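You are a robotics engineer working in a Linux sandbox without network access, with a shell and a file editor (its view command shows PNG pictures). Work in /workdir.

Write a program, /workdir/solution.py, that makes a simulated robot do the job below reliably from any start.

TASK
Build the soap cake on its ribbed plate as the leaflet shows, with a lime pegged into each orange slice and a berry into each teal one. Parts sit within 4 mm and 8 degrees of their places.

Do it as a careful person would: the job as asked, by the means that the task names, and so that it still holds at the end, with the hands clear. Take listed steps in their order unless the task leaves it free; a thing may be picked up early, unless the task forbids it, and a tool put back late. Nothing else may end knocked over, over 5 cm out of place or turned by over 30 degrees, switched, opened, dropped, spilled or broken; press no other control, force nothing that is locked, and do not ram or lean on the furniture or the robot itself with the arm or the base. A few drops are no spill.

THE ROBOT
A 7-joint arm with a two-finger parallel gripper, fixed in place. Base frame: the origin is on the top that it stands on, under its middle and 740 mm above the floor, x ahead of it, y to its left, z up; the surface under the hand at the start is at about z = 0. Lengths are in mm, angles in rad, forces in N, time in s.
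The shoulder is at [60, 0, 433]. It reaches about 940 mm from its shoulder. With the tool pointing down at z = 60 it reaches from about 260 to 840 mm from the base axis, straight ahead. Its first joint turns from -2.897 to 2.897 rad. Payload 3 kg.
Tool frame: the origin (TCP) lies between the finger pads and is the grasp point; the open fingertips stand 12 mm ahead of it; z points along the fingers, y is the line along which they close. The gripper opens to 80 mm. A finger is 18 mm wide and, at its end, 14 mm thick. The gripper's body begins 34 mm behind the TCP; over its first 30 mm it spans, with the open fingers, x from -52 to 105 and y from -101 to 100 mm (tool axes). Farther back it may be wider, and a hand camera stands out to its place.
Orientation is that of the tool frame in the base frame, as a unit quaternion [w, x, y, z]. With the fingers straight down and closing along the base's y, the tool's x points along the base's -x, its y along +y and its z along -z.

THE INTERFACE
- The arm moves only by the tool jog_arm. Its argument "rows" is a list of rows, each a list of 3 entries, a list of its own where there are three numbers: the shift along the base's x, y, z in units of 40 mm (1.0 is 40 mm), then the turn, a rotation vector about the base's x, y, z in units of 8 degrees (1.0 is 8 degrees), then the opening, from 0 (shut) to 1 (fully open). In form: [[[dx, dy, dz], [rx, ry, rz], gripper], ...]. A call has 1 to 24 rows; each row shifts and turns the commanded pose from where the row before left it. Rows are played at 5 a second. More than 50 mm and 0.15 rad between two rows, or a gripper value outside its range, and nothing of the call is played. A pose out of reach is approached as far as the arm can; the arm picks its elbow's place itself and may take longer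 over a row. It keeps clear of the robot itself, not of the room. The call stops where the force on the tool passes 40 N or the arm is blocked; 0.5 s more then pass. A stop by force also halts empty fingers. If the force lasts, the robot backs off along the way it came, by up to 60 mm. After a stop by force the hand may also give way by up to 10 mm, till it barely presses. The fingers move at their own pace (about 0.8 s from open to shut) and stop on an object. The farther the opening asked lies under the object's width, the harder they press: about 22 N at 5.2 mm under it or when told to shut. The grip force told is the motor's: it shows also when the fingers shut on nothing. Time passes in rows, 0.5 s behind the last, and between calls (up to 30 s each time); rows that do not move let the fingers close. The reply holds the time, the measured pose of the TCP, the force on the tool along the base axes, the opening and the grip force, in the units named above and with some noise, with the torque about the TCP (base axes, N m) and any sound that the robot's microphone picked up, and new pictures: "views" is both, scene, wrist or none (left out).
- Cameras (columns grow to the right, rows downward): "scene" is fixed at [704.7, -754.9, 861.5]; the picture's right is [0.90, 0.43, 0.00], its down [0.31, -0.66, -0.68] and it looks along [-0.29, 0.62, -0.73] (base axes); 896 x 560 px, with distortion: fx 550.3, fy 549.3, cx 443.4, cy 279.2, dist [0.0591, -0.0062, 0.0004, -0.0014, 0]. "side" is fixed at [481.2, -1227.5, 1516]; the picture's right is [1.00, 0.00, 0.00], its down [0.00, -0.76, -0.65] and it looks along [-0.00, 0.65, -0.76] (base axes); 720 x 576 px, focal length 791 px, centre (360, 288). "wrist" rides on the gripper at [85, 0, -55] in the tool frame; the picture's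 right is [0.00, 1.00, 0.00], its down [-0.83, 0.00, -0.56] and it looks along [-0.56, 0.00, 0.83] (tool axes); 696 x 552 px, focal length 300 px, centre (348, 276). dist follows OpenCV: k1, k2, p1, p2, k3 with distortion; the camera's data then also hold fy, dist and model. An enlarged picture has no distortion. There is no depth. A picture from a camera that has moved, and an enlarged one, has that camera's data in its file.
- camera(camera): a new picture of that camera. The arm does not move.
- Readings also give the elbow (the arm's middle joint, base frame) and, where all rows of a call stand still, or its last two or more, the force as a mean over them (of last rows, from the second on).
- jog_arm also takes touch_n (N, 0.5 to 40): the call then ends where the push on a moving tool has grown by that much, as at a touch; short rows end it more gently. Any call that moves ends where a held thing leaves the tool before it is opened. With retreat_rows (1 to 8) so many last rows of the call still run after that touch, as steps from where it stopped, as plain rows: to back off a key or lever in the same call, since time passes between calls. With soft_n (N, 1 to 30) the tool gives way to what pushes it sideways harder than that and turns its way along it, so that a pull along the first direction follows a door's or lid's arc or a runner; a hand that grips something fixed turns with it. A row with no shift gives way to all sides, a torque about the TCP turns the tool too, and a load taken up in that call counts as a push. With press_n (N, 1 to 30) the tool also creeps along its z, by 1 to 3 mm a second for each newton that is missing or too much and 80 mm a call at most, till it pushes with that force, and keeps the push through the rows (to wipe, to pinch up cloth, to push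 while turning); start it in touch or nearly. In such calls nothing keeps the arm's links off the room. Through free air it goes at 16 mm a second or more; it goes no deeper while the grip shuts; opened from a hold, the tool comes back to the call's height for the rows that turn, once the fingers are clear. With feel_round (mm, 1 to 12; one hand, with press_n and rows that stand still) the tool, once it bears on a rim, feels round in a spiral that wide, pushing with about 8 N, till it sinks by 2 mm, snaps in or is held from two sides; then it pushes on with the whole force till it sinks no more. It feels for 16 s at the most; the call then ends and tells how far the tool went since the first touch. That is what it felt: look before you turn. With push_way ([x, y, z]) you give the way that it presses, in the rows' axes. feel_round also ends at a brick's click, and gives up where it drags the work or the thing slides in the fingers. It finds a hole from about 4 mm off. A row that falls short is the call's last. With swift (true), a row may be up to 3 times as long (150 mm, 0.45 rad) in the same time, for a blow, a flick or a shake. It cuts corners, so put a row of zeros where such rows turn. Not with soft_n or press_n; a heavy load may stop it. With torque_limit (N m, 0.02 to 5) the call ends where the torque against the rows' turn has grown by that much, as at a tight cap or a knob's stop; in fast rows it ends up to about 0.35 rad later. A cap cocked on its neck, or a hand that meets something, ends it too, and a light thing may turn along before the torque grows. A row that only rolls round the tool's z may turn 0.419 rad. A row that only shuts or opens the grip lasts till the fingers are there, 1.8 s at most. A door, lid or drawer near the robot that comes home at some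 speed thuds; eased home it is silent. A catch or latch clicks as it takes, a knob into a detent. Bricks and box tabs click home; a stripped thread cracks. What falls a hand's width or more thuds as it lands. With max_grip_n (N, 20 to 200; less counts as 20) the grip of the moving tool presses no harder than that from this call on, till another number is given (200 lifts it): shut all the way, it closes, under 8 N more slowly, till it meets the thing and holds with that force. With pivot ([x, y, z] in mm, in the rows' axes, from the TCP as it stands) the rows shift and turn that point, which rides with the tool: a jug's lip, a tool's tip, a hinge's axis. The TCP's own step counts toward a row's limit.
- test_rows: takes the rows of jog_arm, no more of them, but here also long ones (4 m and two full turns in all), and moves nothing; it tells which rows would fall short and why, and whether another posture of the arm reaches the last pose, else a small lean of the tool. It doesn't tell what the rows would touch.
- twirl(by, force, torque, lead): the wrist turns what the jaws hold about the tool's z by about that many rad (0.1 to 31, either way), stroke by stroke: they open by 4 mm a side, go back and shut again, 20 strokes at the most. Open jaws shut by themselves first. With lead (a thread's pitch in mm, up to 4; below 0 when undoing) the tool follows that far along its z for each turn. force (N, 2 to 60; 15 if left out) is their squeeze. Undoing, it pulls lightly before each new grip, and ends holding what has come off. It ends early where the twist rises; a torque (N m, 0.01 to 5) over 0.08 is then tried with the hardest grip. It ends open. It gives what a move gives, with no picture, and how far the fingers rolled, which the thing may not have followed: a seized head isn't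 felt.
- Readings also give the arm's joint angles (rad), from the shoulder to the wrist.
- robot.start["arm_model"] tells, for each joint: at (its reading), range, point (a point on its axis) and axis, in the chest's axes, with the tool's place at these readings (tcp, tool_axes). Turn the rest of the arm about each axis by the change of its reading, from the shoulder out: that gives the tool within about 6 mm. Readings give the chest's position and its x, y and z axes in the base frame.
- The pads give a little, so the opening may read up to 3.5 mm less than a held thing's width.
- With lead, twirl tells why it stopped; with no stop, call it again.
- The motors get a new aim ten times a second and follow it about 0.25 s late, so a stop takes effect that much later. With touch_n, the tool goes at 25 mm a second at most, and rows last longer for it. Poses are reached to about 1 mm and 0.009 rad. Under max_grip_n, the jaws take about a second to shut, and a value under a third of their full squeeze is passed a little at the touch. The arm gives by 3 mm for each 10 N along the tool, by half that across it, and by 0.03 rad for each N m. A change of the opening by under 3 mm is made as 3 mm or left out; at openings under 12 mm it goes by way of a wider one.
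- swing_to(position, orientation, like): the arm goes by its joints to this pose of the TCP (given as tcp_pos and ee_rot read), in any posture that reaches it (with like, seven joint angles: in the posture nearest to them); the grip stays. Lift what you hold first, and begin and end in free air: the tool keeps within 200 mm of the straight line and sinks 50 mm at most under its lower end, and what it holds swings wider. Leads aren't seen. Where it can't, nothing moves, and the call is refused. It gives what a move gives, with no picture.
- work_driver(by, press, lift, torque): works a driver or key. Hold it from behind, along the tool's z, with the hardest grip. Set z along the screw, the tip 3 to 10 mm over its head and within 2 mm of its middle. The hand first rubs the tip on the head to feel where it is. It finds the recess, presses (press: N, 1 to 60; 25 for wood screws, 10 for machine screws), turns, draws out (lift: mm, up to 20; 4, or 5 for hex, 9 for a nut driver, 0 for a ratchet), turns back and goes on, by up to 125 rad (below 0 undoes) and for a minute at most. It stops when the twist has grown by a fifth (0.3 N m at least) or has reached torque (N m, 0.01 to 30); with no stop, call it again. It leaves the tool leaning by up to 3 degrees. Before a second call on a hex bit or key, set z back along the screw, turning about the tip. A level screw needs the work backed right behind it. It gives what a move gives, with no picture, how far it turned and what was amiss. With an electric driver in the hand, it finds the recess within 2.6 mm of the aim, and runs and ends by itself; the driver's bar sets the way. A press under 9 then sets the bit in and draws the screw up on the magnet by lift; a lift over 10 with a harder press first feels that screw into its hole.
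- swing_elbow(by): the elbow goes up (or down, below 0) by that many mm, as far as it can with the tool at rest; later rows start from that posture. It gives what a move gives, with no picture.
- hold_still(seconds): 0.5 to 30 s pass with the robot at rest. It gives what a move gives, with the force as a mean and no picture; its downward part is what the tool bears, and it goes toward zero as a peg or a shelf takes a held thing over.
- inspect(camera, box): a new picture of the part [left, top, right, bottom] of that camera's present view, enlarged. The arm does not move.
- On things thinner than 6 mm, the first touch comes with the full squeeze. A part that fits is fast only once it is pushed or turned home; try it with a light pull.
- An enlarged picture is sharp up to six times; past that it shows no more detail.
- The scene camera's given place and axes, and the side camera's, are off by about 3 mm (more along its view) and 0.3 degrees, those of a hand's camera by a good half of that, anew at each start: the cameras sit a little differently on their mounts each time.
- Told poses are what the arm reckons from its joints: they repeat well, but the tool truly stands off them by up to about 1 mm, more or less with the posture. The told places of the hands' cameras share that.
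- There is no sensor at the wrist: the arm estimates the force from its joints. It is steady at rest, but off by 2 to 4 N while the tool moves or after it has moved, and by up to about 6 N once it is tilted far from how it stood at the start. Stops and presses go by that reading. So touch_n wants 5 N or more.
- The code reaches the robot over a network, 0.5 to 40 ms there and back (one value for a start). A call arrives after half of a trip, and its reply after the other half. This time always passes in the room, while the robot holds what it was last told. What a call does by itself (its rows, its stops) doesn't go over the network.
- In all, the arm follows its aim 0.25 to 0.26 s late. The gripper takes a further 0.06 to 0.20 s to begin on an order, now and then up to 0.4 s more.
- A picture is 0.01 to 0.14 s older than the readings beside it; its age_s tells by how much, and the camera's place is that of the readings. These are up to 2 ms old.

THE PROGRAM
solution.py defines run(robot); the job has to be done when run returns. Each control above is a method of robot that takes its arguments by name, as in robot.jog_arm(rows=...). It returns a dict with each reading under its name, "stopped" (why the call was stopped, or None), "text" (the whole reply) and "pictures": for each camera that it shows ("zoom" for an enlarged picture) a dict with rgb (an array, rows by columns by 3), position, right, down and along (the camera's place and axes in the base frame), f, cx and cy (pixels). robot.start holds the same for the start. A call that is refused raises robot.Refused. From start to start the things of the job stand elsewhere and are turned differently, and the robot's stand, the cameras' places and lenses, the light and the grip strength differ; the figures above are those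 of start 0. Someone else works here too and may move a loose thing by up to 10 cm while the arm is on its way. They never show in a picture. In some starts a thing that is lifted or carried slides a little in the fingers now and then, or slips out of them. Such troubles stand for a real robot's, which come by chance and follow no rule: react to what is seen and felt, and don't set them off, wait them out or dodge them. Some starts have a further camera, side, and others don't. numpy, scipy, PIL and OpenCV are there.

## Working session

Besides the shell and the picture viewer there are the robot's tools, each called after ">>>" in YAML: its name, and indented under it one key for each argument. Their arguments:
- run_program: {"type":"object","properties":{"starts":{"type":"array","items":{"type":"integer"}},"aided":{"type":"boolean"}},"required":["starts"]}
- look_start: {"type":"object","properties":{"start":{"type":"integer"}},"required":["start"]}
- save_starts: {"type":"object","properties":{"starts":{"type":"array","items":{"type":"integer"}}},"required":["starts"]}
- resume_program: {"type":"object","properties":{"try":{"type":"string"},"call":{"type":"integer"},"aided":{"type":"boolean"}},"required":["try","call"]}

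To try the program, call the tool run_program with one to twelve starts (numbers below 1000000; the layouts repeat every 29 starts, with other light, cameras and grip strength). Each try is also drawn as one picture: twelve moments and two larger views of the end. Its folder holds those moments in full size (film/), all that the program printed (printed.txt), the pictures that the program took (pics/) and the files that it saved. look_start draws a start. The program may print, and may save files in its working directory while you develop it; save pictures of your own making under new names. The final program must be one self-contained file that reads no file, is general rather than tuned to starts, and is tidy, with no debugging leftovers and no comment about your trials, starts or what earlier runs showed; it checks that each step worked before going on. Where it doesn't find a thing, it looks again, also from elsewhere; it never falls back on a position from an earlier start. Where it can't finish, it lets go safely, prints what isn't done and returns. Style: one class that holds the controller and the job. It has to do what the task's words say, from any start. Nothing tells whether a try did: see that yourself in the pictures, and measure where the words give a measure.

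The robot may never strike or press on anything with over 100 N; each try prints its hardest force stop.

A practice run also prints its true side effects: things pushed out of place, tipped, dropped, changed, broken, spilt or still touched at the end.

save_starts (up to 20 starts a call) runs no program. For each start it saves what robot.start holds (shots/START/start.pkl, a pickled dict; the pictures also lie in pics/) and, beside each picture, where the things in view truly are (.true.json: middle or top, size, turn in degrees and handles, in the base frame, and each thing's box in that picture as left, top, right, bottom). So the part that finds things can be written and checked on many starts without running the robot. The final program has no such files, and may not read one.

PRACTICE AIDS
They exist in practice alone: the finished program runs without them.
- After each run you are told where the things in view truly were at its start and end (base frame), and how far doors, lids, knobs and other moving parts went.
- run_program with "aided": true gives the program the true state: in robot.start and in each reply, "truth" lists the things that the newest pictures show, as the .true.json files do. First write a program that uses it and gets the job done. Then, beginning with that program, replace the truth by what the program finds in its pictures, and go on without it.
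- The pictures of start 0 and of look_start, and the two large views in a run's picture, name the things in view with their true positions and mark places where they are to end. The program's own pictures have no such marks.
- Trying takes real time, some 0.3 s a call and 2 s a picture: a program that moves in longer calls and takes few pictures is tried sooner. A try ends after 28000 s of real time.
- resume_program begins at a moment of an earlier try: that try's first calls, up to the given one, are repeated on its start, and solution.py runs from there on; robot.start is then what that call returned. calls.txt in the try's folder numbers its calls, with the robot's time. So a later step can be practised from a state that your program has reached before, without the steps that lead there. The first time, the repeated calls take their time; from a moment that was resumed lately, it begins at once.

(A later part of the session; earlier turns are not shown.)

```bash
cd /workdir && cat src/1_base.py src/3_plan.py src/4_grasp.py
```

```text
"""Builds the soap cake: slices round the plate, the core in the middle, limes, berries and cream pegged on top.

The hand camera finds every part by fitting its known shape to coloured outlines. Grasps and moves are
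planned against a height map of the table. Lengths are in mm, angles in rad, poses are 4 x 4 matrices.
"""
from contextlib import suppress
from itertools import chain
from types import SimpleNamespace as Record

import cv2
import numpy as np
from scipy.optimize import least_squares
from scipy.spatial import ConvexHull
from scipy.spatial.transform import Rotation

X, Y, Z = np.eye(3)
DEG = np.pi / 180


# ---------------------------------------------------------------- geometry

def shift(vector):
    """Pose (or stack of poses) that only moves."""
    vector = np.asarray(vector, float)
    result = np.tile(np.eye(4), vector.shape[:-1] + (1, 1))
    result[..., :3, 3] = vector
    return result


def turn(axis, angle=1.0):
    """Pose (or stack of poses) that only turns."""
    vector = np.asarray(angle, float)[..., None] * axis
    result = np.tile(np.eye(4), vector.shape[:-1] + (1, 1))
    result[..., :3, :3] = Rotation.from_rotvec(vector.reshape(-1, 3)).as_matrix().reshape(vector.shape + (3,))
    return result


def frame(x, y, z, origin):
    result = shift(origin)
    u, _, v = np.linalg.svd(np.array([x, y, z], float).T)
    result[:3, :3] = u @ v
    return result


def carry(pose, points):
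    """Points given in a pose's axes, in the axes that the pose is given in."""
    points = np.asarray(points, float)
    if points.ndim == 1:
        return pose[..., :3, :3] @ points + pose[..., :3, 3]
    return points @ np.swapaxes(pose[..., :3, :3], -1, -2) + pose[..., None, :3, 3]


def turn_between(start, end):
    return Rotation.from_matrix(end[:3, :3] @ start[:3, :3].T).as_rotvec()


def tilt(pose):
    return np.arccos(np.clip(pose[..., 2, 2], -1, 1))


def length(vector):
    return np.linalg.norm(vector, axis=-1)


def unit(vector):
    return vector / (length(vector)[..., None] + 1e-12)


def steps(count):
    return np.arange(count) * 2 * np.pi / count


def ring(radius, z, count):
    return np.c_[radius * np.cos(steps(count)), radius * np.sin(steps(count)), np.full(count, z)]


def lathe(profile, count=24):
    return np.concatenate([ring(radius, z, count) for radius, z in profile])


def lattice(*axes):
    return np.stack(np.meshgrid(*axes, indexing="ij"), -1).reshape(-1, len(axes)).astype(float)


def skin(box, spacing):
    """Points on the faces of a box, given as its ranges along x, y and z."""
    points = lattice(*[np.linspace(low, high, int(np.ceil((high - low) / spacing)) + 1) for low, high in box])
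    return points[(np.isclose(points, points.min(0)) | np.isclose(points, points.max(0))).any(1)]


# ---------------------------------------------------------------- the things

MAT_SIZE, MAT_TOP = (836, 330), 9.0
BOARD_SIZE, BOARD_TOP = (210, 162), 25.0
PLATE_FLOOR, RIB_TOP = 25.0, 27.7
SLICE_HEIGHT, SLICE_RADIUS, SLICE_HOLE = 40.0, 56.0, 2.6
CORE_HEIGHT, CORE_RADIUS = 57.7, 27.15
PEG_LENGTH, HOLE_RADIUS = 12.0, 3.7
RECIPE = ("orange", "teal", "core", "lime", "berry", "cream")
SLICES, TOPPINGS, ROUND = ("orange", "teal"), ("lime", "berry", "cream"), ("core", "berry", "cream")


def slice_shape():
    angles = np.linspace(-1, 1, 9) * np.arcsin(29.5 / 80.5)
    rim = np.r_[[[-26.4, -10.05], [-26.4, 10.05]], np.c_[80.5 * np.cos(angles) - 54.25, 80.5 * np.sin(angles)]]
    return [np.concatenate([np.c_[rim, np.full(len(rim), z)] for z in (0.2, SLICE_HEIGHT - 0.2)])]


def lime_shape():
    a = np.linspace(0, np.pi, 21)
    faces = [np.c_[side * (0.1 + 6.35 * np.sin(a) ** 1.16), 23.05 * np.cos(a), 12.6 + height * np.sin(a)]
             for side, height in ((-1, 19.05), (0, 19.65), (1, 19.05))]
    return [np.concatenate(faces), lathe([(7.2, 12.4), (7.2, 14.3)], 16), peg_shape(2.75)]


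def peg_shape(radius):
    return lathe([(radius - 0.8, 0.1), (radius, 1.3), (radius, 13)], 12)


# A shape is a list of convex pieces. Its origin is under its middle; a slice's x points to its wide end.
SHAPES = {
    "orange": slice_shape(),
    "teal": slice_shape(),
    "core": [lathe([(CORE_RADIUS, 0.2), (CORE_RADIUS, CORE_HEIGHT - 0.2)], 48)],
    "lime": lime_shape(),
    "berry": [lathe([(4.7, 11.6), (7.4, 13.1), (9.6, 15.6), (9.9, 19.6), (9.9, 24.1), (9.2, 28.1), (5.5, 33.1)]),
              peg_shape(2.5)],
    "cream": [lathe([(13.3, 12), (15.3, 14), (16.5, 17), (16.4, 21), (12.7, 29), (0.5, 43)]), peg_shape(2.7)],
    "plate": [lathe([(93.8, 27.1), (93.8, 29.3)], 64)],
}
CORNERS = {kind: np.concatenate(pieces) for kind, pieces in SHAPES.items()}
MIDDLE = {kind: (points.min(0) + points.max(0)) / 2 for kind, points in CORNERS.items()}
REACH = {kind: length(CORNERS[kind] - MIDDLE[kind]).max() for kind in SHAPES}
HOLES = {"orange": (SLICE_HOLE, 0, SLICE_HEIGHT), "teal": (SLICE_HOLE, 0, SLICE_HEIGHT), "core": (0, 0, CORE_HEIGHT)}
# The ways in which a kind can rest on a flat top, upright first.
SLICE_RESTS = [np.eye(4), turn(Y, 90 * DEG), turn(Y, -90 * DEG), turn(X, 90 * DEG) @ turn(Z, 22.5 * DEG)]
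RESTS = {
    "orange": SLICE_RESTS,
    "teal": SLICE_RESTS,
    "core": [np.eye(4), turn(Y, 90 * DEG)],
    "lime": [np.eye(4), turn(Y, 94 * DEG) @ turn(Z, 4 * DEG), turn(Y, 125 * DEG), turn(Y, np.pi)],
    "berry": [np.eye(4), turn(Y, 65 * DEG), turn(Y, 90 * DEG), turn(Y, np.pi)],
    "cream": [np.eye(4), turn(Y, 48 * DEG), turn(Y, 128 * DEG)],
}
# Hue from and to (degrees), saturation from and to, least brightness; after white balance.
COLOURS = {
    "orange": (24, 42, 0.57, 1.1, 0.12),
    "teal": (158, 186, 0.36, 1.1, 0.07),
    "core": (325, 372, 0.17, 0.46, 0.2),
    "lime": (88, 148, 0.27, 1.1, 0.1),
    "berry": (335, 370, 0.47, 1.1, 0.08),
    "cream": (15, 75, 0.08, 0.34, 0.15),
    "wood": (24, 44, 0.24, 0.57, 0.2),
    "plate": (0, 360, -1, 0.15, 0.5),
}


def middle(kind, pose):
    return carry(pose, MIDDLE[kind])


def turned_in_place(kind, pose, vector):
    return shift(middle(kind, pose)) @ turn(vector) @ shift(-middle(kind, pose)) @ pose


def besides(things, others):
    return [thing for thing in things if all(thing is not other for other in others)]


def distance_between(kind, one, other):
    """The farthest that any point of a part moves from one pose to the other."""
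    return length(carry(one, CORNERS[kind]) - carry(other, CORNERS[kind])).max()


# ---------------------------------------------------------------- the robot

SHOULDER = np.array([60.0, 0, 433])
# The joints' ranges, cut down so that the arm does not lean far back, fold right up or flip its wrist.
LIMITS = np.array([[-2.862, 2.862], [-0.95, 1.727], [-2.862, 2.862], [0.105, 3.0],
                   [-2.25, 2.25], [-0.575, 3.124], [-3.647, 2.076]])
# The robot stands on a slab that overhangs its foot.
STAND_BOXES = np.array([((-197, 148), (-128, 215), (65, 98)), ((-182, 133), (-113, 200), (0, 65))])
COLUMN_RADIUS, BODY_GAP, FINGER_BODY_GAP = 93, 5, 11
PAD_MIDDLE, PAD_REACH = 3.5 * Z, (6.7, 9.8)
# Boxes in the tool frame; a finger's y counts from its pad's face.
FINGER_BOXES = (((-9, 9), (0, 14), (-5, 12)), ((-10, 10), (3, 20), (-13, -5)), ((-10.5, 10.5), (7, 26), (-34, -13)))
BODY_BOXES = (((-19, 19), (-102, 102), (-50, -34)), ((-27, 27), (-102, 102), (-105, -50)),
              ((-52, -20), (-16, 16), (-80, -42)), ((76, 108), (-13, 13), (-79, -46)),
              ((25, 80), (-8, 8), (-98, -64)), ((-42, 42), (-88, 105), (-160, -105)))
WRIST_BALLS = (((0, 0, 0), 62), ((0, 75, 0), 55), ((0, -75, 0), 55), ((-88, 0, 0), 58), ((-88, 0, 50), 50))
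FINGER_SKIN = np.concatenate([skin(box, 4.5) for box in FINGER_BOXES])
BODY_SKIN = np.concatenate([skin(box, 14) for box in BODY_BOXES])
BOWL = lathe([(np.cos(a), -np.sin(a)) for a in np.arange(0, 91, 15) * DEG], 20)


def finger_points(opening, stride=1):
    one = FINGER_SKIN[::stride] + Y * np.asarray(opening)[..., None, None] / 2
    return np.concatenate([one, one * [1, -1, 1]], -2)


def upright_axes(tool):
    """Axes with z up and y along the line on which the fingers close."""
    return frame(np.cross(tool[:3, 1], Z), tool[:3, 1], Z, (0, 0, 0))


def hand_points(width, load):
    """The hand and the points of its load, in the tool frame."""
    return np.concatenate([BODY_SKIN, finger_points(width, 3), np.reshape(load, (-1, 3))])


def arm_frames(joints):
    """The frames of the elbow, the wrist and the tool at these joint angles."""
    q = np.moveaxis(np.asarray(joints, float), -1, 0)
    elbow = shift(SHOULDER) @ turn(Z, q[0]) @ turn(Y, q[1]) @ turn(Z, q[2]) @ shift([82.5, 0, 316]) @ turn(Y, q[3])
    wrist = elbow @ shift([-82.5, 0, 384]) @ turn(Z, q[4]) @ turn(Y, q[5])
    return elbow, wrist, wrist @ shift([-88, 0, 207]) @ turn(Z, q[6])


def arm_points(joints):
    """The undersides of balls that wrap the forearm and the wrist."""
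    elbow, wrist, _ = arm_frames(joints)
    balls = [(carry(wrist, centre), radius) for centre, radius in WRIST_BALLS]
    balls += [(carry(elbow, (-82.5, 0, z)), 85) for z in (60, 170, 280)]
    return np.concatenate([centre[..., None, :] + radius * BOWL for centre, radius in balls], -2)


def column_distance(points):
    return np.hypot(length(points[..., :2] - SHOULDER[:2]), np.maximum(points[..., 2] - SHOULDER[2], 0))


def body_room(points):
    """How far, up to 40 mm, the nearest of the points (the last axis but one) lies from the robot's own body."""
    room, near = np.full(points.shape[:-1], 40.0), points[..., 0] < SHOULDER[0] + COLUMN_RADIUS + 40
    points = points[near]
    room[near] = np.min([np.where(points[:, 2] > STAND_BOXES[0, 2, 1], column_distance(points) - COLUMN_RADIUS, 40)]
                        + [length(points - np.clip(points, *box.T)) for box in STAND_BOXES], 0)
    return np.minimum(room.min(-1), 40)


def hand_body_room(tools, opening, stride=1):
    """How much farther the hand stays from the robot's own body than it has to."""
    return np.minimum(body_room(carry(tools, finger_points(opening, stride))) - FINGER_BODY_GAP,
                      body_room(carry(tools, BODY_SKIN[::2 * stride - 1])) - BODY_GAP)


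def postures(tool):
    """Joint angles that reach a tool pose, for many settings of the last joint."""
    q7 = np.linspace(LIMITS[6, 0], LIMITS[6, 1], 300)
    wrist = tool @ turn(Z, -q7) @ shift([88, 0, -207])
    span = np.einsum("nji,nj->ni", wrist[:, :3, :3], wrist[:, :3, 3] - SHOULDER)
    upper, lower = np.hypot(82.5, 316), np.hypot(82.5, 384)
    bend = ((span ** 2).sum(1) - upper ** 2 - lower ** 2) / (2 * upper * lower)
    q4 = np.arccos(np.clip(bend, -1, 1)) + np.arctan2(82.5, 316) + np.arctan2(82.5, 384)
    across, along = 82.5 * np.cos(q4) - 316 * np.sin(q4) - 82.5, 82.5 * np.sin(q4) + 316 * np.cos(q4) + 384
    sine = -span[:, 1] / across
    valid = (np.abs(bend) < 0.9995) & (np.abs(sine) < 1)
    if not valid.any():
        return np.empty((0, 7))
    q5 = np.arcsin(sine[valid])
    q5, twice = np.r_[q5, np.copysign(np.pi, q5) - q5], np.tile(np.flatnonzero(valid), 2)
    q7, wrist, span, q4, across, along = (a[twice] for a in (q7, wrist, span, q4, across, along))
    q6 = np.arctan2(across * np.cos(q5), along) - np.arctan2(span[:, 0], span[:, 2])
    q6 = (q6 + 1.8) % (2 * np.pi) - 1.8
    top = wrist @ turn(Y, -q6) @ turn(Z, -q5) @ turn(Y, -q4)
    found = np.concatenate([np.c_[np.arctan2(side * top[:, 1, 2], side * top[:, 0, 2]), side * tilt(top),
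                                  np.arctan2(side * top[:, 2, 1], -side * top[:, 2, 0]), q4, q5, q6, q7]
                            for side in (1, -1)])
    return found[((found > LIMITS[:, 0] + 0.04) & (found < LIMITS[:, 1] - 0.04)).all(1)]


def awkwardness(joints):
    """Low for postures with the elbow up, the wrist straight and every joint away from its limits."""
    room = np.minimum(joints - LIMITS[:, 0], LIMITS[:, 1] - joints)
    return (0.5 * joints[..., 2] ** 2 + 0.15 * joints[..., 4] ** 2 + 20 * (np.maximum(0, 0.3 - room) ** 2).sum(-1)
            + 8 * np.maximum(0, 0.9 - joints[..., 3]) ** 2 + 4 * np.maximum(0, np.abs(joints[..., 4]) - 1.35))


def blank_ground(centre, level):
    """A flat height map, a cell to the mm."""
    return Record(origin=np.round(centre[:2]) - 750, height=np.full((1500, 1500), level, np.float32), grown={})


def with_parts(ground, parts):
    """A copy of a height map with these parts on it."""
    ground = Record(origin=ground.origin, height=ground.height.copy(), grown={})
    for part in parts:
        for piece in SHAPES[part.kind]:
            paint(ground, carry(part.pose, piece))
    return ground


def slab(size, top):
    return lattice((-size[0] / 2, size[0] / 2), (-size[1] / 2, size[1] / 2), (0, top))


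def leaflet_pieces(views):
    """The leaflet's plane (positive in front), and pieces that wrap it and bar the wall behind it."""
    points = find_leaflet(views)
    if len(points) < 25:
        raise RuntimeError("the leaflet is not to be seen")
    centre = points.mean(0)
    normal = np.linalg.svd(points - centre, full_matrices=False)[2][2]
    normal = normal * np.sign(normal[2])
    across, front = unit(np.cross(Z, normal)), unit(normal * [1, 1, 0])
    slope = normal[2] / (normal @ front)
    foot = frame(front, across, Z, centre * [1, 1, 0] + front * slope * centre[2])
    low, high = np.percentile((points - centre) @ across, (0.5, 99.5))
    offsets, contrast = np.arange(high - LEAFLET_HALF + 15, low + LEAFLET_HALF - 15), 0
    for view in views:
        for side in (1, -1):
            edge = lattice([0], offsets + side * LEAFLET_HALF, np.arange(20, 220, 5))
            edge[:, 0] = -slope * edge[:, 2]
            inner, outer = (project(view, carry(foot, edge + Y * side * step))[0] for step in (-4, 4))
            pixels = np.array([inner, outer])
            shown = (in_picture(view, pixels) * sample(uncovered(view), pixels)).min(0)
            contrast -= (np.clip(np.diff(sample(brightness(view), pixels), axis=0)[0], -0.2, 0.2) * shown)
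    foot = foot @ shift(Y * offsets[contrast.reshape(len(offsets), -1).sum(1).argmax()] if len(offsets) else 0 * Y)
    back = -slope * LEAFLET_TOP
    sheet = [[x, y, z] for x, z in ((3, 0), (back + 3, LEAFLET_TOP), (back - 30, LEAFLET_TOP), (back - 30, 0))
             for y in (-LEAFLET_HALF - 6, LEAFLET_HALF + 6)]
    wall = lattice((back - 260, back - 60), (-900, 900), (0, 900))
    return np.r_[normal, -normal @ centre], [carry(foot, sheet), carry(foot, wall)]


def in_sight(ground, place, eye):
    """Whether nothing but the thing at a place stands between it and an eye."""
    ray = place + np.arange(45, 250, 3)[:, None] * unit(eye - place)
    return min(headroom(ground, ray, 1), body_room(ray)) > 8


def worth_a_view(spot, eye, ground):
    way = unit(eye - spot.place)
    return (length(eye - spot.place) < 480 and way[2] > 0.5 and len(spot.views) < 4 and in_sight(ground, spot.place, eye)
            and all(way @ unit(view.camera[:3, 3] - spot.place) < np.cos(14 * DEG) for view in spot.views))


def well_seen(spot):
    ways = np.array([unit(view.camera[:3, 3] - spot.place) for view in spot.views])
< truncated lines 339-423 >
...anning grasps

def farthest(points, axis):
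    """The spot of a shape that lies farthest out along an axis."""
    along = points @ axis
    return points[along > along.max() - 0.3].mean(0)


def pinch(centre, axis, width, cost):
    """A way to pinch a part: the two spots that the pads touch, the line along which they close, and a cost."""
    axis = unit(np.array(axis))
    return centre + np.outer((-0.5, 0.5), width * axis), axis, cost


def lime_pinches():
    """By the faces, from tip to tip, or from the peg's end to the rind; a lime that lies flat is not quite level."""
    body, _, peg = SHAPES["lime"]
    faces = ((0, 29.5, 0), (9, 28, 1.5), (-9, 28, 1.5), (0, 32.5, 3), (8, 31, 4), (-8, 31, 4),
             (15, 26, 6), (-15, 26, 6))
    lines = [pinch((0, y, z), X, 12.9 - abs(y) / 18, cost) for y, z, cost in faces]
    for skew, z in lattice(np.array([12, -12, 20, -20]) * DEG, (29.5, 32)):
        lines.append(pinch((0, 0, z), carry(turn(Z, skew), X), 12.9 + 18 * abs(np.sin(skew)), 12 * abs(skew) + z - 28))
    for skew, z in ((0, 15), (0, 17.5), (6 * DEG, 17), (-6 * DEG, 17)):
        lines.append((np.array([(0, -22.7, z), (0, 22.7, z)]), carry(turn(Z, skew), Y), z - 9))
    for axis in unit(lattice((0, 0.07, -0.07), [1], (0, 0.2, -0.2, 0.4, -0.4))):
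        lines.append((np.array([farthest(body, -axis), farthest(body, axis)]), axis, 1 + 6 * abs(axis[1] * axis[2])))
    for axis in unit(lattice((0, 0.1, -0.1), (0, 0.27, -0.27, 0.58, -0.58, 1, -1), [1])):
        lines.append((np.array([farthest(peg, -axis), farthest(body, axis)]), axis, 1 + 3 * axis[1] ** 2))
    return lines


def slice_pinches():
    """Top to bottom, across the wide end, from the narrow end or a flank to the far side, or corner to corner."""
    lines = [pinch((4, 0, 20), Z, 39.6, 0.3)]
    for z, extra in ((24.5, 0), (31, 0.2), (34.5, 0.5), (12, 0.6)):
        lines += [pinch((0, 0, z), X, 52.7, extra), pinch((20.7, 0, z), Y, 59, 1 + extra)]
        lines += [pinch((10.3, 4.3 * side, z), (0.382, 0.924 * side, 0), 54.5, 0.6 + extra) for side in (1, -1)]
    for side, z, angle in lattice((1, -1), (28, 36.5), (37, 40, 43.5)):
        corners = np.array([(-26.4, -10.05 * side, z), (20.7, 29.5 * side, z)])
        lines.append((corners, carry(turn(Z, side * angle * DEG), X), 6))
    return lines


def pinches(kind):
    if kind == "lime":
        return lime_pinches()
    if kind in SLICES:
        return slice_pinches()
    heights, width = {"core": ((51.7, 29), 54.3), "berry": ((22.5,), 19.8), "cream": ((19,), 32)}[kind]
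    lines = [pinch((0, 0, z), axis, width, 0) for z in heights for axis in ring(1, 0, 20)[:10]]
    if kind == "berry":
        lines += [pinch((0, 0, 22.5), axis, 21, 2.5) for rise in (0.35, 0.7) for axis in ring(1, rise, 16)]
        lines.append(pinch((0, 0, 16.5), Z, 33, 1.5))
    return lines


def grasp_table(kind, lines):
    """Grasps along lines, from every side and with various spots of the pads: the part's poses in the tool frame,
    the widths and the costs."""
    rim = [(-6.4, 0, 9.4), (6.4, 0, 9.4)] if kind == "lime" else lattice((-5, -2.5, 0, 2.5, 5), [0], [9])
    spots = np.r_[lattice((-5, 0, 5), [0], (0, 3.5, 6, 8)), lattice((-2.5, 2.5), [0], [8]), rim]
    turns = turn(Y, steps(144 if kind == "lime" else 96 if kind in SLICES else 48))[:, None] @ shift(-spots)
    holds, widths, costs = [], [], []
    for ends, axis, cost in lines:
        along = unit(np.cross(np.cross(axis, X if abs(axis[2]) > 0.7 else -Z), axis))
        tools = frame(np.cross(axis, along), axis, along, ends.mean(0)) @ turns
        options = np.linalg.inv([tools, tools @ turn(Z, np.pi)]).reshape(-1, 4, 4)
        options = options[(np.abs(carry(options, ends)[..., ::2]) < PAD_REACH).all((1, 2))]
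        holds.append(options)
        widths.append(np.full(len(options), (ends[1] - ends[0]) @ axis))
        costs.append(cost + (length(carry(options, ends.mean(0)) - PAD_MIDDLE) / 7) ** 2)
    holds, widths, costs = map(np.concatenate, (holds, widths, costs))
    clear_of_body = (holds[:, 2, :3] @ CORNERS[kind].T).min(1) + holds[:, 2, 3] > -28
    return holds[clear_of_body], widths[clear_of_body], costs[clear_of_body]


GRASPS = {kind: grasp_table(kind, pinches(kind)) for kind in RECIPE}


def squared(kind, hold, width):
    """The hold and the width once the fingers have closed: they turn a lime's faces square to the pads."""
    if kind != "lime" or abs(hold[1, 0]) < 0.8:
        return hold, width
    return turned_in_place(kind, hold, np.cross(hold[:3, 0], Y) / hold[1, 0]), min(width, 12.9)


def hand_room(ground, tools, opening, margin, stride=1):
    """How far the hand could sink before it came too near to the height map or to the robot's own body."""
    fingers, body = carry(tools, finger_points(opening, stride)), carry(tools, BODY_SKIN[::2 * stride - 1])
    room = np.minimum(headroom(ground, fingers, margin), headroom(ground, body, margin + 5) - 1) - FINGER_GAP
    return np.minimum(room, hand_body_room(tools, opening, stride))


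def lean_cost(tools):
    """Grows as the hand leans, most where one finger or the camera gets low."""
    lean, slant, camera_dip = np.pi - tilt(tools), np.abs(tools[..., 2, 1]), np.maximum(-tools[..., 2, 0], 0)
    cost = (lean / (45 * DEG)) ** 2 + (slant / 0.3) ** 2 + 0.6 * camera_dip
    return np.where((lean < 82 * DEG) & (slant < 0.43), cost, np.inf)


def drop_cost(height):
    """Grows with the height over its goal at which a part is let go."""
    height = np.maximum(height, 0)
    return 0.1 * height + (height / 6) ** 2


def rough_costs(maps, tools, widths, drop):
    """Quick costs of hand poses, infinite for those that are plainly blocked or out of reach."""
    span = carry(tools, -207 * Z) - SHOULDER
    axial = (span * tools[:, :3, 2]).sum(1)
    stretch = np.hypot(axial, np.sqrt(length(span) ** 2 - axial ** 2) - 88)
    facing = (unit(span * [1, 1, 0]) * tools[:, :3, 0]).sum(1)
    costs = lean_cost(tools) + (np.maximum(stretch - 675, 0) / 22) ** 2 + 0.05 * (1 + facing)
    costs[stretch > 716] = np.inf
    misgivings = sum(np.maximum(4 - length(carry(tools, 40 * np.eye(3)) - carry(failed, 40 * np.eye(3))).max(1) / 5, 0)
                     for failed in maps.failed)
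    costs += np.where(misgivings < 7, misgivings, np.inf)
    hopeful = np.flatnonzero(np.isfinite(costs))
    for first in range(0, len(hopeful), 2000):
        batch = hopeful[first:first + 2000]
        room = hand_room(maps.low, tools[batch], np.broadcast_to(widths, costs.shape)[batch] + 6, 1, 7)
        costs[batch[room < -drop]] = np.inf
    return costs


def ways_out(maps, tool, opening, load, up, slants):
    """Clear shifts from a pose to a hover over it: along the way up, then slanting away from the robot."""
    points = hand_points(opening, load)
    lift = max(HOVER, TRAVEL_GAP - headroom(maps.high, carry(tool, points), TRAVEL_MARGIN))
    aside = unit(np.cross(tool[:3, 1], Z))
    for slant in slants:
        way = lift * (up + slant * aside * np.sign(aside @ (tool[:3, 3] - SHOULDER)))
        tools = shift(np.linspace(0.01, 1, 12)[:, None] * way) @ tool
        path = carry(tools[1:], points)
        if hand_body_room(tools, opening).min() < 0 or body_room(path).min() < BODY_GAP:
            continue
        if not way[:2].any() or (headroom(maps.low, path, 2).min() > FINGER_GAP
                                 and headroom(maps.high, path[-1], TRAVEL_MARGIN) > 4):
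            yield way


def approach(maps, tool, width, load, drop=0, free=False):
    """How the hand comes down to a pose, or to within a drop of it: plumb or, if free to, aslant. None if it cannot."""
    # Fingers that close along a slope need a wider opening to pass a part on a plumb way.
    plumb_gap = 5 + 2 * (12 - load[:, 2].min()) * abs(tool[2, 1] / tool[2, 2])
    options = []
    for cost, margin, gap in ((0, 7, 26), (0.15, 6, 14), (0.5, 4, 10), (1.0, 2, 8), (2.0, 1, 6)):
        opening = min(width + gap, 80)
        raised = max(-hand_room(maps.low, tool, np.array([width, opening]), margin).min(), 0)
        if raised <= drop and (free or opening - width >= plumb_gap):
            options.append((cost + drop_cost(raised), opening, raised))
    if not options:
        return None
    cost, opening, raised = min(options)
    tool = shift(Z * raised) @ tool
    joints = best_posture(maps.low, tool, maps.near)
    if joints is None:
        return None
    up = Z if opening - width >= plumb_gap else (Z - tool[2, 1] * tool[:3, 1]) / (1 - tool[2, 1] ** 2)
    for way in ways_out(maps, tool, opening, load, up, SLANTS if free else (0,)):
        hover = best_posture(maps.high, shift(way) @ tool, joints, 3.0)
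        change = np.inf if hover is None else np.abs(hover - joints).max()
        if change < 1.3:
            cost += 0.5 * awkwardness(joints) + length(way[:2]) / way[2] + 8 * max(change - 0.6, 0)
            return Record(tool=tool, opening=opening, raised=raised, way=way, hover=hover, cost=cost)
    return None


def make_goals(poses, drop, give=0.0, floor=-np.inf):
    """Poses for a part, the height and the lean at which it may be let go, and the level of a top under the fingers."""
    return Record(poses=poses, drop=drop, give=give, floor=floor)


def tippings(goals):
    """The angles by which a part may be off its goal about the pinch line when it is let go, and their costs."""
    shares = np.linspace(-1, 1, 7) if goals.give else np.zeros(1)
    return shares * goals.give, 2 * shares ** 2


def delivery_options(maps, kind, hold, width, goals):
    """The most promising poses in which a held part could be let go, each with a quick cost."""
    angles, extras = tippings(goals)
    poses = goals.poses @ turn(hold[1, :3], angles)[:, None]
    lowest = (poses[..., 2, :3] @ CORNERS[kind].T).min(-1)
    poses = (shift((lowest[len(angles) // 2] - lowest)[..., None] * Z) @ poses).reshape(-1, 4, 4)
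    costs = rough_costs(maps, poses @ np.linalg.inv(hold), width, goals.drop) + np.repeat(extras, len(goals.poses))
    return [(poses[index], costs[index]) for index in np.argsort(costs)[:24] if np.isfinite(costs[index])]


def best_delivery(maps, kind, hold, width, goals, options=None):
    """The cheapest approach that brings a held part to one of the goals, or None."""
    best = None
    for pose, cost in options or delivery_options(maps, kind, hold, width, goals):
        if best and cost > best.cost - 0.1:
            break
        option = approach(maps, pose @ np.linalg.inv(hold), width, carry(hold, CORNERS[kind]), goals.drop)
        if option and (best is None or option.cost + cost < best.cost):
            best = Record(**{**vars(option), "cost": option.cost + cost}, goal=pose)
    return best


def best_pick(maps, kind, pose, goals):
    """The cheapest approach to a part with a grasp that can also bring it to one of the goals, or None."""
    if not len(goals.poses):
        return None
    holds, widths, costs = GRASPS[kind]
    tools, (angles, extras) = pose @ np.linalg.inv(holds), tippings(goals)
    ends = goals.poses[0] @ turn(holds[:, 1, :3], angles[:, None]) @ np.linalg.inv(holds)
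    raised = goals.floor + FINGER_GAP - ends[..., 2, 3] + np.abs(ends[..., 2, :3]) @ (9, 0, 12)
    later = np.where(raised <= goals.drop, lean_cost(ends) + drop_cost(raised) + extras[:, None], np.inf).min(0)
    usable = np.isfinite(later + lean_cost(tools))
    holds, widths, tools, later = holds[usable], widths[usable], tools[usable], later[usable]
    costs = costs[usable] + rough_costs(maps, tools, widths, 0)
    best, patience = None, 400
    for index in np.argsort(costs + later)[:np.isfinite(costs).sum()]:
        if patience < 0 or best and costs[index] + later[index] > best.cost - 0.3:
            break
        roomy = hand_room(maps.low, tools[index], widths[index] + 6, 1) >= 0
        options = roomy and delivery_options(maps, kind, holds[index], widths[index], goals)
        pick = options and approach(maps, tools[index], widths[index], carry(holds[index], CORNERS[kind]), free=True)
        delivery = pick and best_delivery(maps, kind, holds[index], widths[index], goals, options)
        patience -= (1 if options else 0.1) * (10 if best else 1)
        if delivery and (best is None or costs[index] + pick.cost + delivery.cost < best.cost):
            best = Record(**{**vars(pick), "cost": costs[index] + pick.cost + delivery.cost},
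                          hold=holds[index], width=widths[index], goals=goals, delivery=delivery)
    return best


def free_spots(maps):
    """A few places on the mat, within easy reach, away from the cake and with the most room round them."""
    level = maps.low.height[::5, ::5]
    places = maps.low.origin + 5 * np.moveaxis(np.indices(level.shape), 0, -1)
    flat, room = (5 * cv2.distanceTransform(mask.astype(np.uint8), cv2.DIST_L2, 5)
                  for mask in (level == MAT_TOP, level <= MAT_TOP))
    score = np.minimum(room, 130) - 0.5 * np.maximum(np.abs(length(places - SHOULDER[:2]) - 470) - 100, 0)
    score[(flat < 42) | (length(places - maps.plate[:2, 3]) < CAKE_SHADOW + 15)] = -np.inf
    spots = []
    while len(spots) < 3 and np.isfinite(score.max()):
        spots.append(np.r_[places.reshape(-1, 2)[score.argmax()], MAT_TOP])
        score[length(places - spots[-1][:2]) < 70] = -np.inf
    return np.array(spots).reshape(-1, 3)


def resting_goals(kind, rest, spots, give=0.0):
    """Goals for a part that is to rest in a given way on one of the spots, with several headings."""
    lying = rest @ shift(-MIDDLE[kind])
    lying = shift(-Z * carry(lying, CORNERS[kind])[:, 2].min()) @ lying
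    poses = (shift(spots)[:, None] @ turn(Z, steps(8)) @ lying).reshape(-1, 4, 4)
    return make_goals(poses, TABLE_DROP, give)


def table_goals(maps, kind, most_tilt):
    """Goals for laying a part on the mat, the most upright first; a lying one may be let go at a lean."""
    spots = free_spots(maps)
    for rest in RESTS[kind]:
        for roll in steps(10 if kind in ROUND and tilt(rest) > 0 else 2 if kind == "lime" else 1):
            if tilt(rest) < most_tilt:
                yield resting_goals(kind, rest @ turn(Z, roll), spots, TABLE_GIVE * (abs(rest[0, 2]) > 0.5))


def variants(kind, pose):
    """The poses in which a part looks the same as in the given one."""
    return pose @ turn(Z, steps(36 if kind in ROUND else 2 if kind == "lime" else 1))


def sits_in(part, slot):
    return (part.kind == slot.kind and length(middle(part.kind, part.pose) - middle(slot.kind, slot.pose)) < 3
            and tilt(part.pose) < 6 * DEG and (slot.base is not None or part.pose[2, 3] < slot.pose[2, 3] + 1.3)
            and (variants(slot.kind, slot.pose)[:, :3, 0] @ part.pose[:3, 0]).max() > np.cos(6 * DEG))


def is_vacant(ground, slot):
    body = SHAPES[slot.kind][0]
    inner = np.concatenate([body * [share, share, 1] for share in (0.1, 0.35, 0.6, 0.8)])
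    return headroom(ground, carry(slot.pose, inner), 0) > -6
```

```bash
cd /workdir && cat src/3_plan.py; sed -n 1,22p src/4_grasp.py
```

```text
def blank_ground(centre, level):
    """A flat height map, a cell to the mm."""
    return Record(origin=np.round(centre[:2]) - 750, height=np.full((1500, 1500), level, np.float32), grown={})


def with_parts(ground, parts):
    """A copy of a height map with these parts on it."""
    ground = Record(origin=ground.origin, height=ground.height.copy(), grown={})
    for part in parts:
        for piece in SHAPES[part.kind]:
            paint(ground, carry(part.pose, piece))
    return ground


def slab(size, top):
    return lattice((-size[0] / 2, size[0] / 2), (-size[1] / 2, size[1] / 2), (0, top))


def leaflet_pieces(views):
    """The leaflet's plane (positive in front), and pieces that wrap it and bar the wall behind it."""
    points = find_leaflet(views)
    if len(points) < 25:
        raise RuntimeError("the leaflet is not to be seen")
    centre = points.mean(0)
    normal = np.linalg.svd(points - centre, full_matrices=False)[2][2]
    normal = normal * np.sign(normal[2])
    across, front = unit(np.cross(Z, normal)), unit(normal * [1, 1, 0])
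    slope = normal[2] / (normal @ front)
    foot = frame(front, across, Z, centre * [1, 1, 0] + front * slope * centre[2])
    low, high = np.percentile((points - centre) @ across, (0.5, 99.5))
    offsets, contrast = np.arange(high - LEAFLET_HALF + 15, low + LEAFLET_HALF - 15), 0
    for view in views:
        for side in (1, -1):
            edge = lattice([0], offsets + side * LEAFLET_HALF, np.arange(20, 220, 5))
            edge[:, 0] = -slope * edge[:, 2]
            inner, outer = (project(view, carry(foot, edge + Y * side * step))[0] for step in (-4, 4))
            pixels = np.array([inner, outer])
            shown = (in_picture(view, pixels) * sample(uncovered(view), pixels)).min(0)
            contrast -= (np.clip(np.diff(sample(brightness(view), pixels), axis=0)[0], -0.2, 0.2) * shown)
    foot = foot @ shift(Y * offsets[contrast.reshape(len(offsets), -1).sum(1).argmax()] if len(offsets) else 0 * Y)
    back = -slope * LEAFLET_TOP
    sheet = [[x, y, z] for x, z in ((3, 0), (back + 3, LEAFLET_TOP), (back - 30, LEAFLET_TOP), (back - 30, 0))
             for y in (-LEAFLET_HALF - 6, LEAFLET_HALF + 6)]
    wall = lattice((back - 260, back - 60), (-900, 900), (0, 900))
    return np.r_[normal, -normal @ centre], [carry(foot, sheet), carry(foot, wall)]


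def in_sight(ground, place, eye):
    """Whether nothing but the thing at a place stands between it and an eye."""
    ray = place + np.arange(45, 250, 3)[:, None] * unit(eye - place)
    return min(headroom(ground, ray, 1), body_room(ray)) > 8


def worth_a_view(spot, eye, ground):
    way = unit(eye - spot.place)
    return (length(eye - spot.place) < 480 and way[2] > 0.5 and len(spot.views) < 4 and in_sight(ground, spot.place, eye)
            and all(way @ unit(view.camera[:3, 3] - spot.place) < np.cos(14 * DEG) for view in spot.views))


def well_seen(spot):
    ways = np.array([unit(view.camera[:3, 3] - spot.place) for view in spot.views])
    return len(ways) > 2 and (ways @ ways.T).min() < np.cos(30 * DEG)


# ---------------------------------------------------------------- planning

GRIP_FORCE = 25
LEAFLET_HALF, LEAFLET_TOP = 210, 275
TRAVEL_FLOOR, TRAVEL_GAP, TRAVEL_MARGIN = 75.0, 14.0, 12
FINGER_GAP, HOVER, TABLE_DROP, PEG_DROP = 1.0, 48.0, 3.0, 9.0
# By how much a part may lean when it is let go: lying on the mat, and with its peg in a hole.
TABLE_GIVE, PEG_GIVE = 21 * DEG, 15 * DEG
# The cake keeps the hand from what lies this near to its middle.
CAKE_SHADOW = 170
SLANTS = (0, 0.25, 0.6, 1.2)
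TOUCH_FORCE, EMPTY_WIDTH = 8, 4
MOST_IDLE_STEPS = 30
# Offsets at which a part is tried in its seat: slices and the core, then toppings.
NUDGES = ([(0, 0), (0.8, 1), (0.8, -1), (-1, 0), (2, 0), (-0.6, 1.8), (-0.6, -1.8), (1.6, 2.3), (1.6, -2.3), (0.5, 0)],
          [(0, 0), (2, 0), (-2, 0), (0, 2), (0, -2), (4, 0), (-4, 0)])


def cake_slots(plate):
    """The eighteen places of the cake; a topping's place is the hole of its base."""
    slots = [Record(kind=SLICES[index % 2], base=None,
                    pose=plate @ turn(Z, angle) @ shift([SLICE_RADIUS, 0, PLATE_FLOOR]))
             for index, angle in enumerate(steps(8))]
    slots.append(Record(kind="core", base=None, pose=plate @ shift(Z * PLATE_FLOOR)))
    topping = {"orange": "lime", "teal": "berry", "core": "cream"}
    return slots + [Record(kind=topping[base.kind], base=base,
                           pose=base.pose @ shift(HOLES[base.kind] - Z * PEG_LENGTH) @ turn(Z, np.pi / 2))
                    for base in slots]


def best_posture(ground, tool, near, stickiness=0.03):
    """An easy posture for a tool pose, like a given one, that keeps the arm off the height map; or None."""
    options = postures(tool)
    order = np.argsort(awkwardness(options) + stickiness * ((options - near) ** 2).sum(1))
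    if len(options):
        options = options[order[np.unique((np.linspace(0, 1, 30) ** 1.5 * (len(order) - 1)).astype(int))]]
        arm = arm_points(options)
        clear = (headroom(ground, arm, TRAVEL_MARGIN) > 8) & (body_room(arm) > BODY_GAP)
        if clear.any():
            return options[clear.argmax()]
    return None


def way_is_clear(ground, start, goal, points):
    """Whether a swing keeps hand, load and arm over the height map; its ends may be tighter than its middle."""
    joints = np.linspace(start, goal, int(np.abs(goal - start).max() / 0.03) + 7)
    points, arm = carry(arm_frames(joints)[2], points), arm_points(joints)
    room = np.min([headroom(ground, points, TRAVEL_MARGIN), headroom(ground, arm, TRAVEL_MARGIN) + 10,
                   body_room(points) - BODY_GAP, body_room(arm) - BODY_GAP], 0)
    return room.min() > min(4, room[0] - 2, room[-1] - 2)


def clear_way(ground, start, goal, points):
    """A list of postures that leads clear from one to another, straight or by way of others; or None."""
    def raised(joints, z):
        tool = arm_frames(joints)[2]
        lifted = best_posture(ground, shift(Z * max(z - tool[2, 3], 0)) @ tool, joints, 3.0)
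        return joints if lifted is None else lifted

    def homed(joints):
        place = arm_frames(joints)[2][:3, 3] - SHOULDER
        return np.array([np.arctan2(place[1], place[0]), -0.2, 0, 2.4, 0, 0.94, joints[6]])

    def candidates():
        yield [goal]
        for z in (200, 300, 400):
            ends = [raised(start, z), raised(goal, z)]
            yield from ([ends[0], goal], [ends[1], goal], ends + [goal])
        yield [raised(start, 300), homed(start), homed(goal), raised(goal, 300), goal]
        chance = np.random.default_rng(0)
        for spread in np.linspace(0.1, 0.5, 200):
            shares = np.sort(chance.random((chance.integers(1, 3), 1)), 0)
            bends = start + shares * (goal - start) + chance.normal(0, spread, (len(shares), 7))
            yield [*np.clip(bends, LIMITS[:, 0] + 0.1, LIMITS[:, 1] - 0.1), goal]

    for way in candidates():
        if all(way_is_clear(ground, a, b, points) for a, b in zip([start] + way, way)):
            return way
    return None


# ---------------------------------------------------------------- planning grasps

def farthest(points, axis):
    """The spot of a shape that lies farthest out along an axis."""
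    along = points @ axis
    return points[along > along.max() - 0.3].mean(0)


def pinch(centre, axis, width, cost):
    """A way to pinch a part: the two spots that the pads touch, the line along which they close, and a cost."""
    axis = unit(np.array(axis))
    return centre + np.outer((-0.5, 0.5), width * axis), axis, cost


def lime_pinches():
    """By the faces, from tip to tip, or from the peg's end to the rind; a lime that lies flat is not quite level."""
    body, _, peg = SHAPES["lime"]
    faces = ((0, 29.5, 0), (9, 28, 1.5), (-9, 28, 1.5), (0, 32.5, 3), (8, 31, 4), (-8, 31, 4),
             (15, 26, 6), (-15, 26, 6))
    lines = [pinch((0, y, z), X, 12.9 - abs(y) / 18, cost) for y, z, cost in faces]
    for skew, z in lattice(np.array([12, -12, 20, -20]) * DEG, (29.5, 32)):
        lines.append(pinch((0, 0, z), carry(turn(Z, skew), X), 12.9 + 18 * abs(np.sin(skew)), 12 * abs(skew) + z - 28))
```

```bash
cd /workdir && cat src/5_robot.py
```

```text
# ---------------------------------------------------------------- the controller

class CakeBuilder:
    """Drives the arm and does the job. A RuntimeError is a setback: the step is given up and planned anew."""

    def __init__(self, robot):
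        self.robot, self.reading = robot, robot.start
        self.command = 80.0
        self.gains, self.correction = 1.0, np.eye(4)
        self.mount = np.linalg.inv(self.tool) @ make_view(robot.start["pictures"]["wrist"]).told
        self.plate = self.mat = self.leaflet = self.furniture = self.load = None
        self.parts, self.slots, self.failed = [], [], []
        self.searches, self.unsure = 0, False

    # ------------------------------------------------------------ moving

    @property
    def tool(self):
        w, x, y, z = self.reading["ee_rot"]
        return frame(*Rotation.from_quat([x, y, z, w]).as_matrix().T, self.reading["tcp_pos"])

    @property
    def joints(self):
        return np.array(self.reading["joint angles"])

    def rest(self, seconds=0.5):
        self.reading = self.robot.hold_still(seconds=seconds)

        self.command = float(np.clip(opening, 0, 80))
        self.reading = self.robot.jog_arm(rows=[[[0, 0, 0], [0, 0, 0], self.command / 80]], max_grip_n=GRIP_FORCE)

    def rows_to(self, goal, step):
        move, twist = goal[:3, 3] - self.tool[:3, 3], turn_between(self.tool, goal)
        count = int(np.ceil(max(length(move) / step, length(twist) / 0.1, 1)))
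        return [[(move / count / 40).tolist(), (twist / count / (8 * DEG)).tolist(), self.command / 80]] * count

    def glide(self, goal, step=30.0, **guard):
        """Moves straight to a pose by so many mm a row. False if the move was stopped on the way."""
        rows = self.rows_to(goal, step)
        for first in range(0, len(rows), 24):
            self.reading = self.robot.jog_arm(rows=rows[first:first + 24], **guard)
            if self.reading["stopped"]:
                return False
        return True

    def swing(self, joints):
        """Goes to a posture in short stretches, so that the arm keeps to the way that was checked."""
        count = int(np.ceil(max((np.abs(joints - self.joints) / [1, 1, 1, 1, 1.3, 1.3, 2]).max(), 0.1)))
        for stretch in np.linspace(self.joints, joints, 4 * count + 1)[1:].reshape(count, 4, 7):
            tools = arm_frames(stretch)[2]
            x, y, z, w = Rotation.from_matrix(tools[-1, :3, :3]).as_quat()
            try:
                self.reading = self.robot.swing_to(position=tools[-1, :3, 3].tolist(), orientation=[w, x, y, z],
                                                   like=stretch[-1].tolist())
            except self.robot.Refused:
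                all(self.glide(tool) for tool in tools)
            if self.reading["stopped"]:
                raise RuntimeError(self.reading["stopped"])
            if length((self.tool - tools[-1])[:3, 3]) > 10 or length(turn_between(self.tool, tools[-1])) > 0.1:
                raise RuntimeError("the arm falls short of its way")

    def ground(self, without=()):
        """Height map of the furniture and the known parts."""
        return with_parts(self.furniture, besides(self.parts, without))

    def airspace(self):
        """Height map that the travelling arm stays over: it also clears the stand and parts not yet found."""
        ground = self.ground()
        np.maximum(ground.height, TRAVEL_FLOOR, out=ground.height)
        paint(ground, lattice(*STAND_BOXES[0]))
        return ground

    def carried_points(self):
        return hand_points(self.reading["width"], carry(self.load.hold, CORNERS[self.load.kind]) if self.load else [])

    def travel(self, joints):
        """Rises clear of everything on the table, then swings to a posture by a way that stays clear."""
        ground, points = self.airspace(), self.carried_points()
        lift = TRAVEL_GAP - headroom(ground, carry(self.tool, points), TRAVEL_MARGIN)
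        if lift > 3 and not self.glide(shift(Z * min(lift, 300)) @ self.tool) and self.load:
            raise RuntimeError(self.reading["stopped"])
        way = clear_way(ground, self.joints, joints, points)
        if way is None:
            raise RuntimeError("no clear way for the arm")
        for waypoint in way:
            self.swing(waypoint)

    # ------------------------------------------------------------ looking

    def view_of(self, reply, name):
        view = make_view(reply["pictures"][name], self.gains)
        view.camera, view.tool = view.told @ self.correction, view.told @ np.linalg.inv(self.mount)
        view.opening = self.reading["width"]
        return view

    def look(self):
        return self.view_of(self.robot.camera(camera="wrist"), "wrist")

    def zoom(self, place, half):
        """An enlarged view of so many mm round a place, or None if the place is out of the picture."""
        wrist = self.robot.start["pictures"]["wrist"]
        size = np.array(wrist["rgb"].shape[1::-1])
        local = carry(np.linalg.inv(self.tool @ self.mount @ self.correction), place)
        pixel = local[:2] / max(local[2], 1) * wrist["f"] + [wrist["cx"], wrist["cy"]]
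        if (pixel < 12).any() or (pixel > size - 12).any():
            return None
        reach = np.clip(wrist["f"] * half * length(local) / local[2] ** 2 / size[1], 1 / 12, 1 / 2) * size
        pixel = np.clip(pixel, reach, size - reach)
        box = np.r_[pixel - reach, pixel + reach].astype(int).tolist()
        return self.view_of(self.robot.inspect(camera="wrist", box=box), "zoom")

    def tour(self, target, count, distance, elevations=(45, 60, 75), spread=0.7):
        """Brings the camera to rest at up to count places round a target, spread apart, yielding at each."""
        ground, sight = self.airspace(), self.ground()
        azimuth, elevation, lean = lattice(steps(16), np.array(elevations) * DEG, (-0.3, 0, 0.3)).T
        cameras = (shift(target) @ turn(Z, azimuth) @ turn(Y, np.pi / 2 - elevation) @ shift(Z * distance)
                   @ turn(Y, -lean) @ turn(X, np.pi) @ turn(Z, np.pi / 2))
        tools, ways = cameras @ np.linalg.inv(self.mount), unit(cameras[:, :3, 3] - target)
        costs = 0.5 * (np.pi - tilt(tools)) + 0.3 * np.abs(lean)
        costs += [0 if in_sight(sight, target, eye) else 3 for eye in cameras[:, :3, 3]]
        costs[headroom(ground, carry(tools, self.carried_points()[::3]), TRAVEL_MARGIN) < 2 * TRAVEL_GAP] = np.inf
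        apart, failures = np.full(len(tools), spread), 0
        while count and failures < 4:
            turning = np.arccos(np.clip(((tools[:, :3, :3] * self.tool[:3, :3]).sum((1, 2)) - 1) / 2, -1, 1))
            total = costs - 3 * apart + 0.1 * turning + length(tools[:, :3, 3] - self.tool[:3, 3]) / 2000
            best = total.argmin()
            if not np.isfinite(total[best]):
                return
            costs[best], joints = np.inf, best_posture(ground, tools[best], self.joints)
            if joints is None or awkwardness(joints) > 2.5:
                continue
            try:
                self.travel(joints)
            except RuntimeError:
                failures += 1
                continue
            self.rest()
            yield
            apart, count = np.minimum(apart, np.arccos(np.clip(ways @ ways[best], -1, 1))), count - 1

    # ------------------------------------------------------------ surveying the table

    def locate_plate(self):
        """The plate's rough place, from the fixed cameras and the hand's, which looks round if need be."""
        views = [make_view(picture) for picture in self.robot.start["pictures"].values()]
        self.furniture = blank_ground((0, 0), LEAFLET_TOP)
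        centre = find_plate(views)
        for bearing in (0, 1, -1, 2, -2):
            if centre is None:
                for _ in self.tour(carry(turn(Z, bearing), 420 * X), 1, 480, (80,)):
                    centre = find_plate(views + [self.look()])
        if centre is None:
            raise RuntimeError("the plate is not to be seen")
        return centre

    def survey(self):
        """Finds the furniture, calibrates the hand camera on the plate and lays out the cake's places."""
        centre = self.locate_plate()
        wide, close = [], []
        for _ in self.tour(centre + Z * RIB_TOP, 4, 460, (68, 75), 0.6):
            wide.append(self.look())
            close.append(self.zoom(centre + Z * RIB_TOP, 130))
        centre = find_plate(wide) if len(wide) > 1 else None
        if centre is None:
            raise RuntimeError("the hand camera does not find the plate")
        self.gains = 205 / plate_colour(close, centre)
        for view in wide + close:
            view.image = np.minimum(view.image * self.gains, 255).astype(np.uint8)
        self.correction, centre = calibrate(close, centre)
        self.map_furniture(wide, centre)
        close += [self.zoom(centre + Z * RIB_TOP, 110) for _ in self.tour(centre + Z * RIB_TOP, 3, 230, (55, 70), 1.1)]
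        self.correction, centre = calibrate(close, centre)
        self.map_furniture(wide, centre)
        heading = rib_heading(close, centre)
        along_mat = np.arctan2(self.mat[1, 0], self.mat[0, 0])
        self.plate = shift(centre) @ turn(Z, heading + np.pi / 4 * np.round((along_mat - heading) / (np.pi / 4)))
        self.slots = cake_slots(self.plate)
        self.study(self.new_spots(wide, 0))

    def map_furniture(self, views, centre):
        """Puts the mat, the board, the plate, the leaflet and the wall behind it on the height map."""
        for view in views:
            view.camera = view.told @ self.correction
        dark = top_view(views, [-brightness(view) for view in views], centre, 560, 2, MAT_TOP)
        self.mat = find_rectangle(dark, MAT_SIZE, centre, 72)
        wood = top_view(views, [colour_mask(view, "wood") for view in views], centre, 560, 2, BOARD_TOP)
        on_mat = (np.abs(carry(np.linalg.inv(self.mat), wood.plane)[..., :2]) < np.array(MAT_SIZE) / 2).all(-1)
        thickest = cv2.GaussianBlur(wood.value * on_mat, (0, 0), 25).argmax()
        board = find_rectangle(wood, BOARD_SIZE, wood.plane.reshape(-1, 3)[thickest] * [1, 1, 0], 48)
        self.leaflet, sheet = leaflet_pieces(views)
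        self.furniture = blank_ground(centre, 0)
        for piece in sheet + [carry(self.mat, slab(MAT_SIZE, MAT_TOP)), carry(board, slab(BOARD_SIZE, BOARD_TOP))]:
            paint(self.furniture, piece)
        paint(self.furniture, centre + SHAPES["plate"][0])

    def known(self, kind):
        return [part for part in self.parts if part.kind == kind]

    def missing(self, kind):
        return sum(slot.kind == kind for slot in self.slots) - len(self.known(kind))

    def forget(self, part):
        self.parts = besides(self.parts, [part])

    def new_spots(self, views, spare):
        """Patches of the missing parts' colours that no known part accounts for."""
        spots = []
        for kind in filter(self.missing, RECIPE):
            places = find_spots([blanked(view, self.known(kind)) for view in views], kind, self.plate[:3, 3])
            places = [place for place in places if length(place - SHOULDER) < 1000 and self.leaflet @ [*place, 1] > 4]
            spots += [Record(kind=kind, place=place, views=[]) for place in places[:self.missing(kind) + spare]]
        return spots

    def study(self, spots):
        """Takes enlarged views of spots from several sides and adds the parts recognised there."""
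        pending = list(spots)
        while pending:
            first = min(pending, key=lambda spot: sum(min(length(spot.place - s.place), 250) for s in pending))
            sight = self.ground()
            for _ in self.tour(first.place, 3, 300):
                eye = (self.tool @ self.mount)[:3, 3]
                for spot in pending:
                    if spot is first or worth_a_view(spot, eye, sight):
                        view = self.zoom(spot.place, REACH[spot.kind] + 25)
                        if view and not behind_hand(view, spot.place + skin([(-15, 15)] * 3, 15)).any():
                            spot.views.append(view)
            pending = [spot for spot in pending if spot is not first and not well_seen(spot)]
        for spot in spots:
            if len(spot.views) > 1 and self.missing(spot.kind):
                views = [blanked(view, self.known(spot.kind)) for view in spot.views]
                pose, support = recognise(views, spot.kind, spot.place)
                if support > 0.45:
                    self.parts.append(Record(kind=spot.kind, pose=pose))

    def search(self, place):
        """Looks round a place, from three sides, for the parts that are missing."""
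        elevations = ((62, 76), (48, 62), (70, 85))[self.searches % 3]
        self.searches += 1
        views = [self.look() for _ in self.tour(place * [1, 1, 0] + 25 * Z, 3, 400, elevations, 0.6)]
        if len(views) > 1:
            self.study(self.new_spots(views, 1))
```

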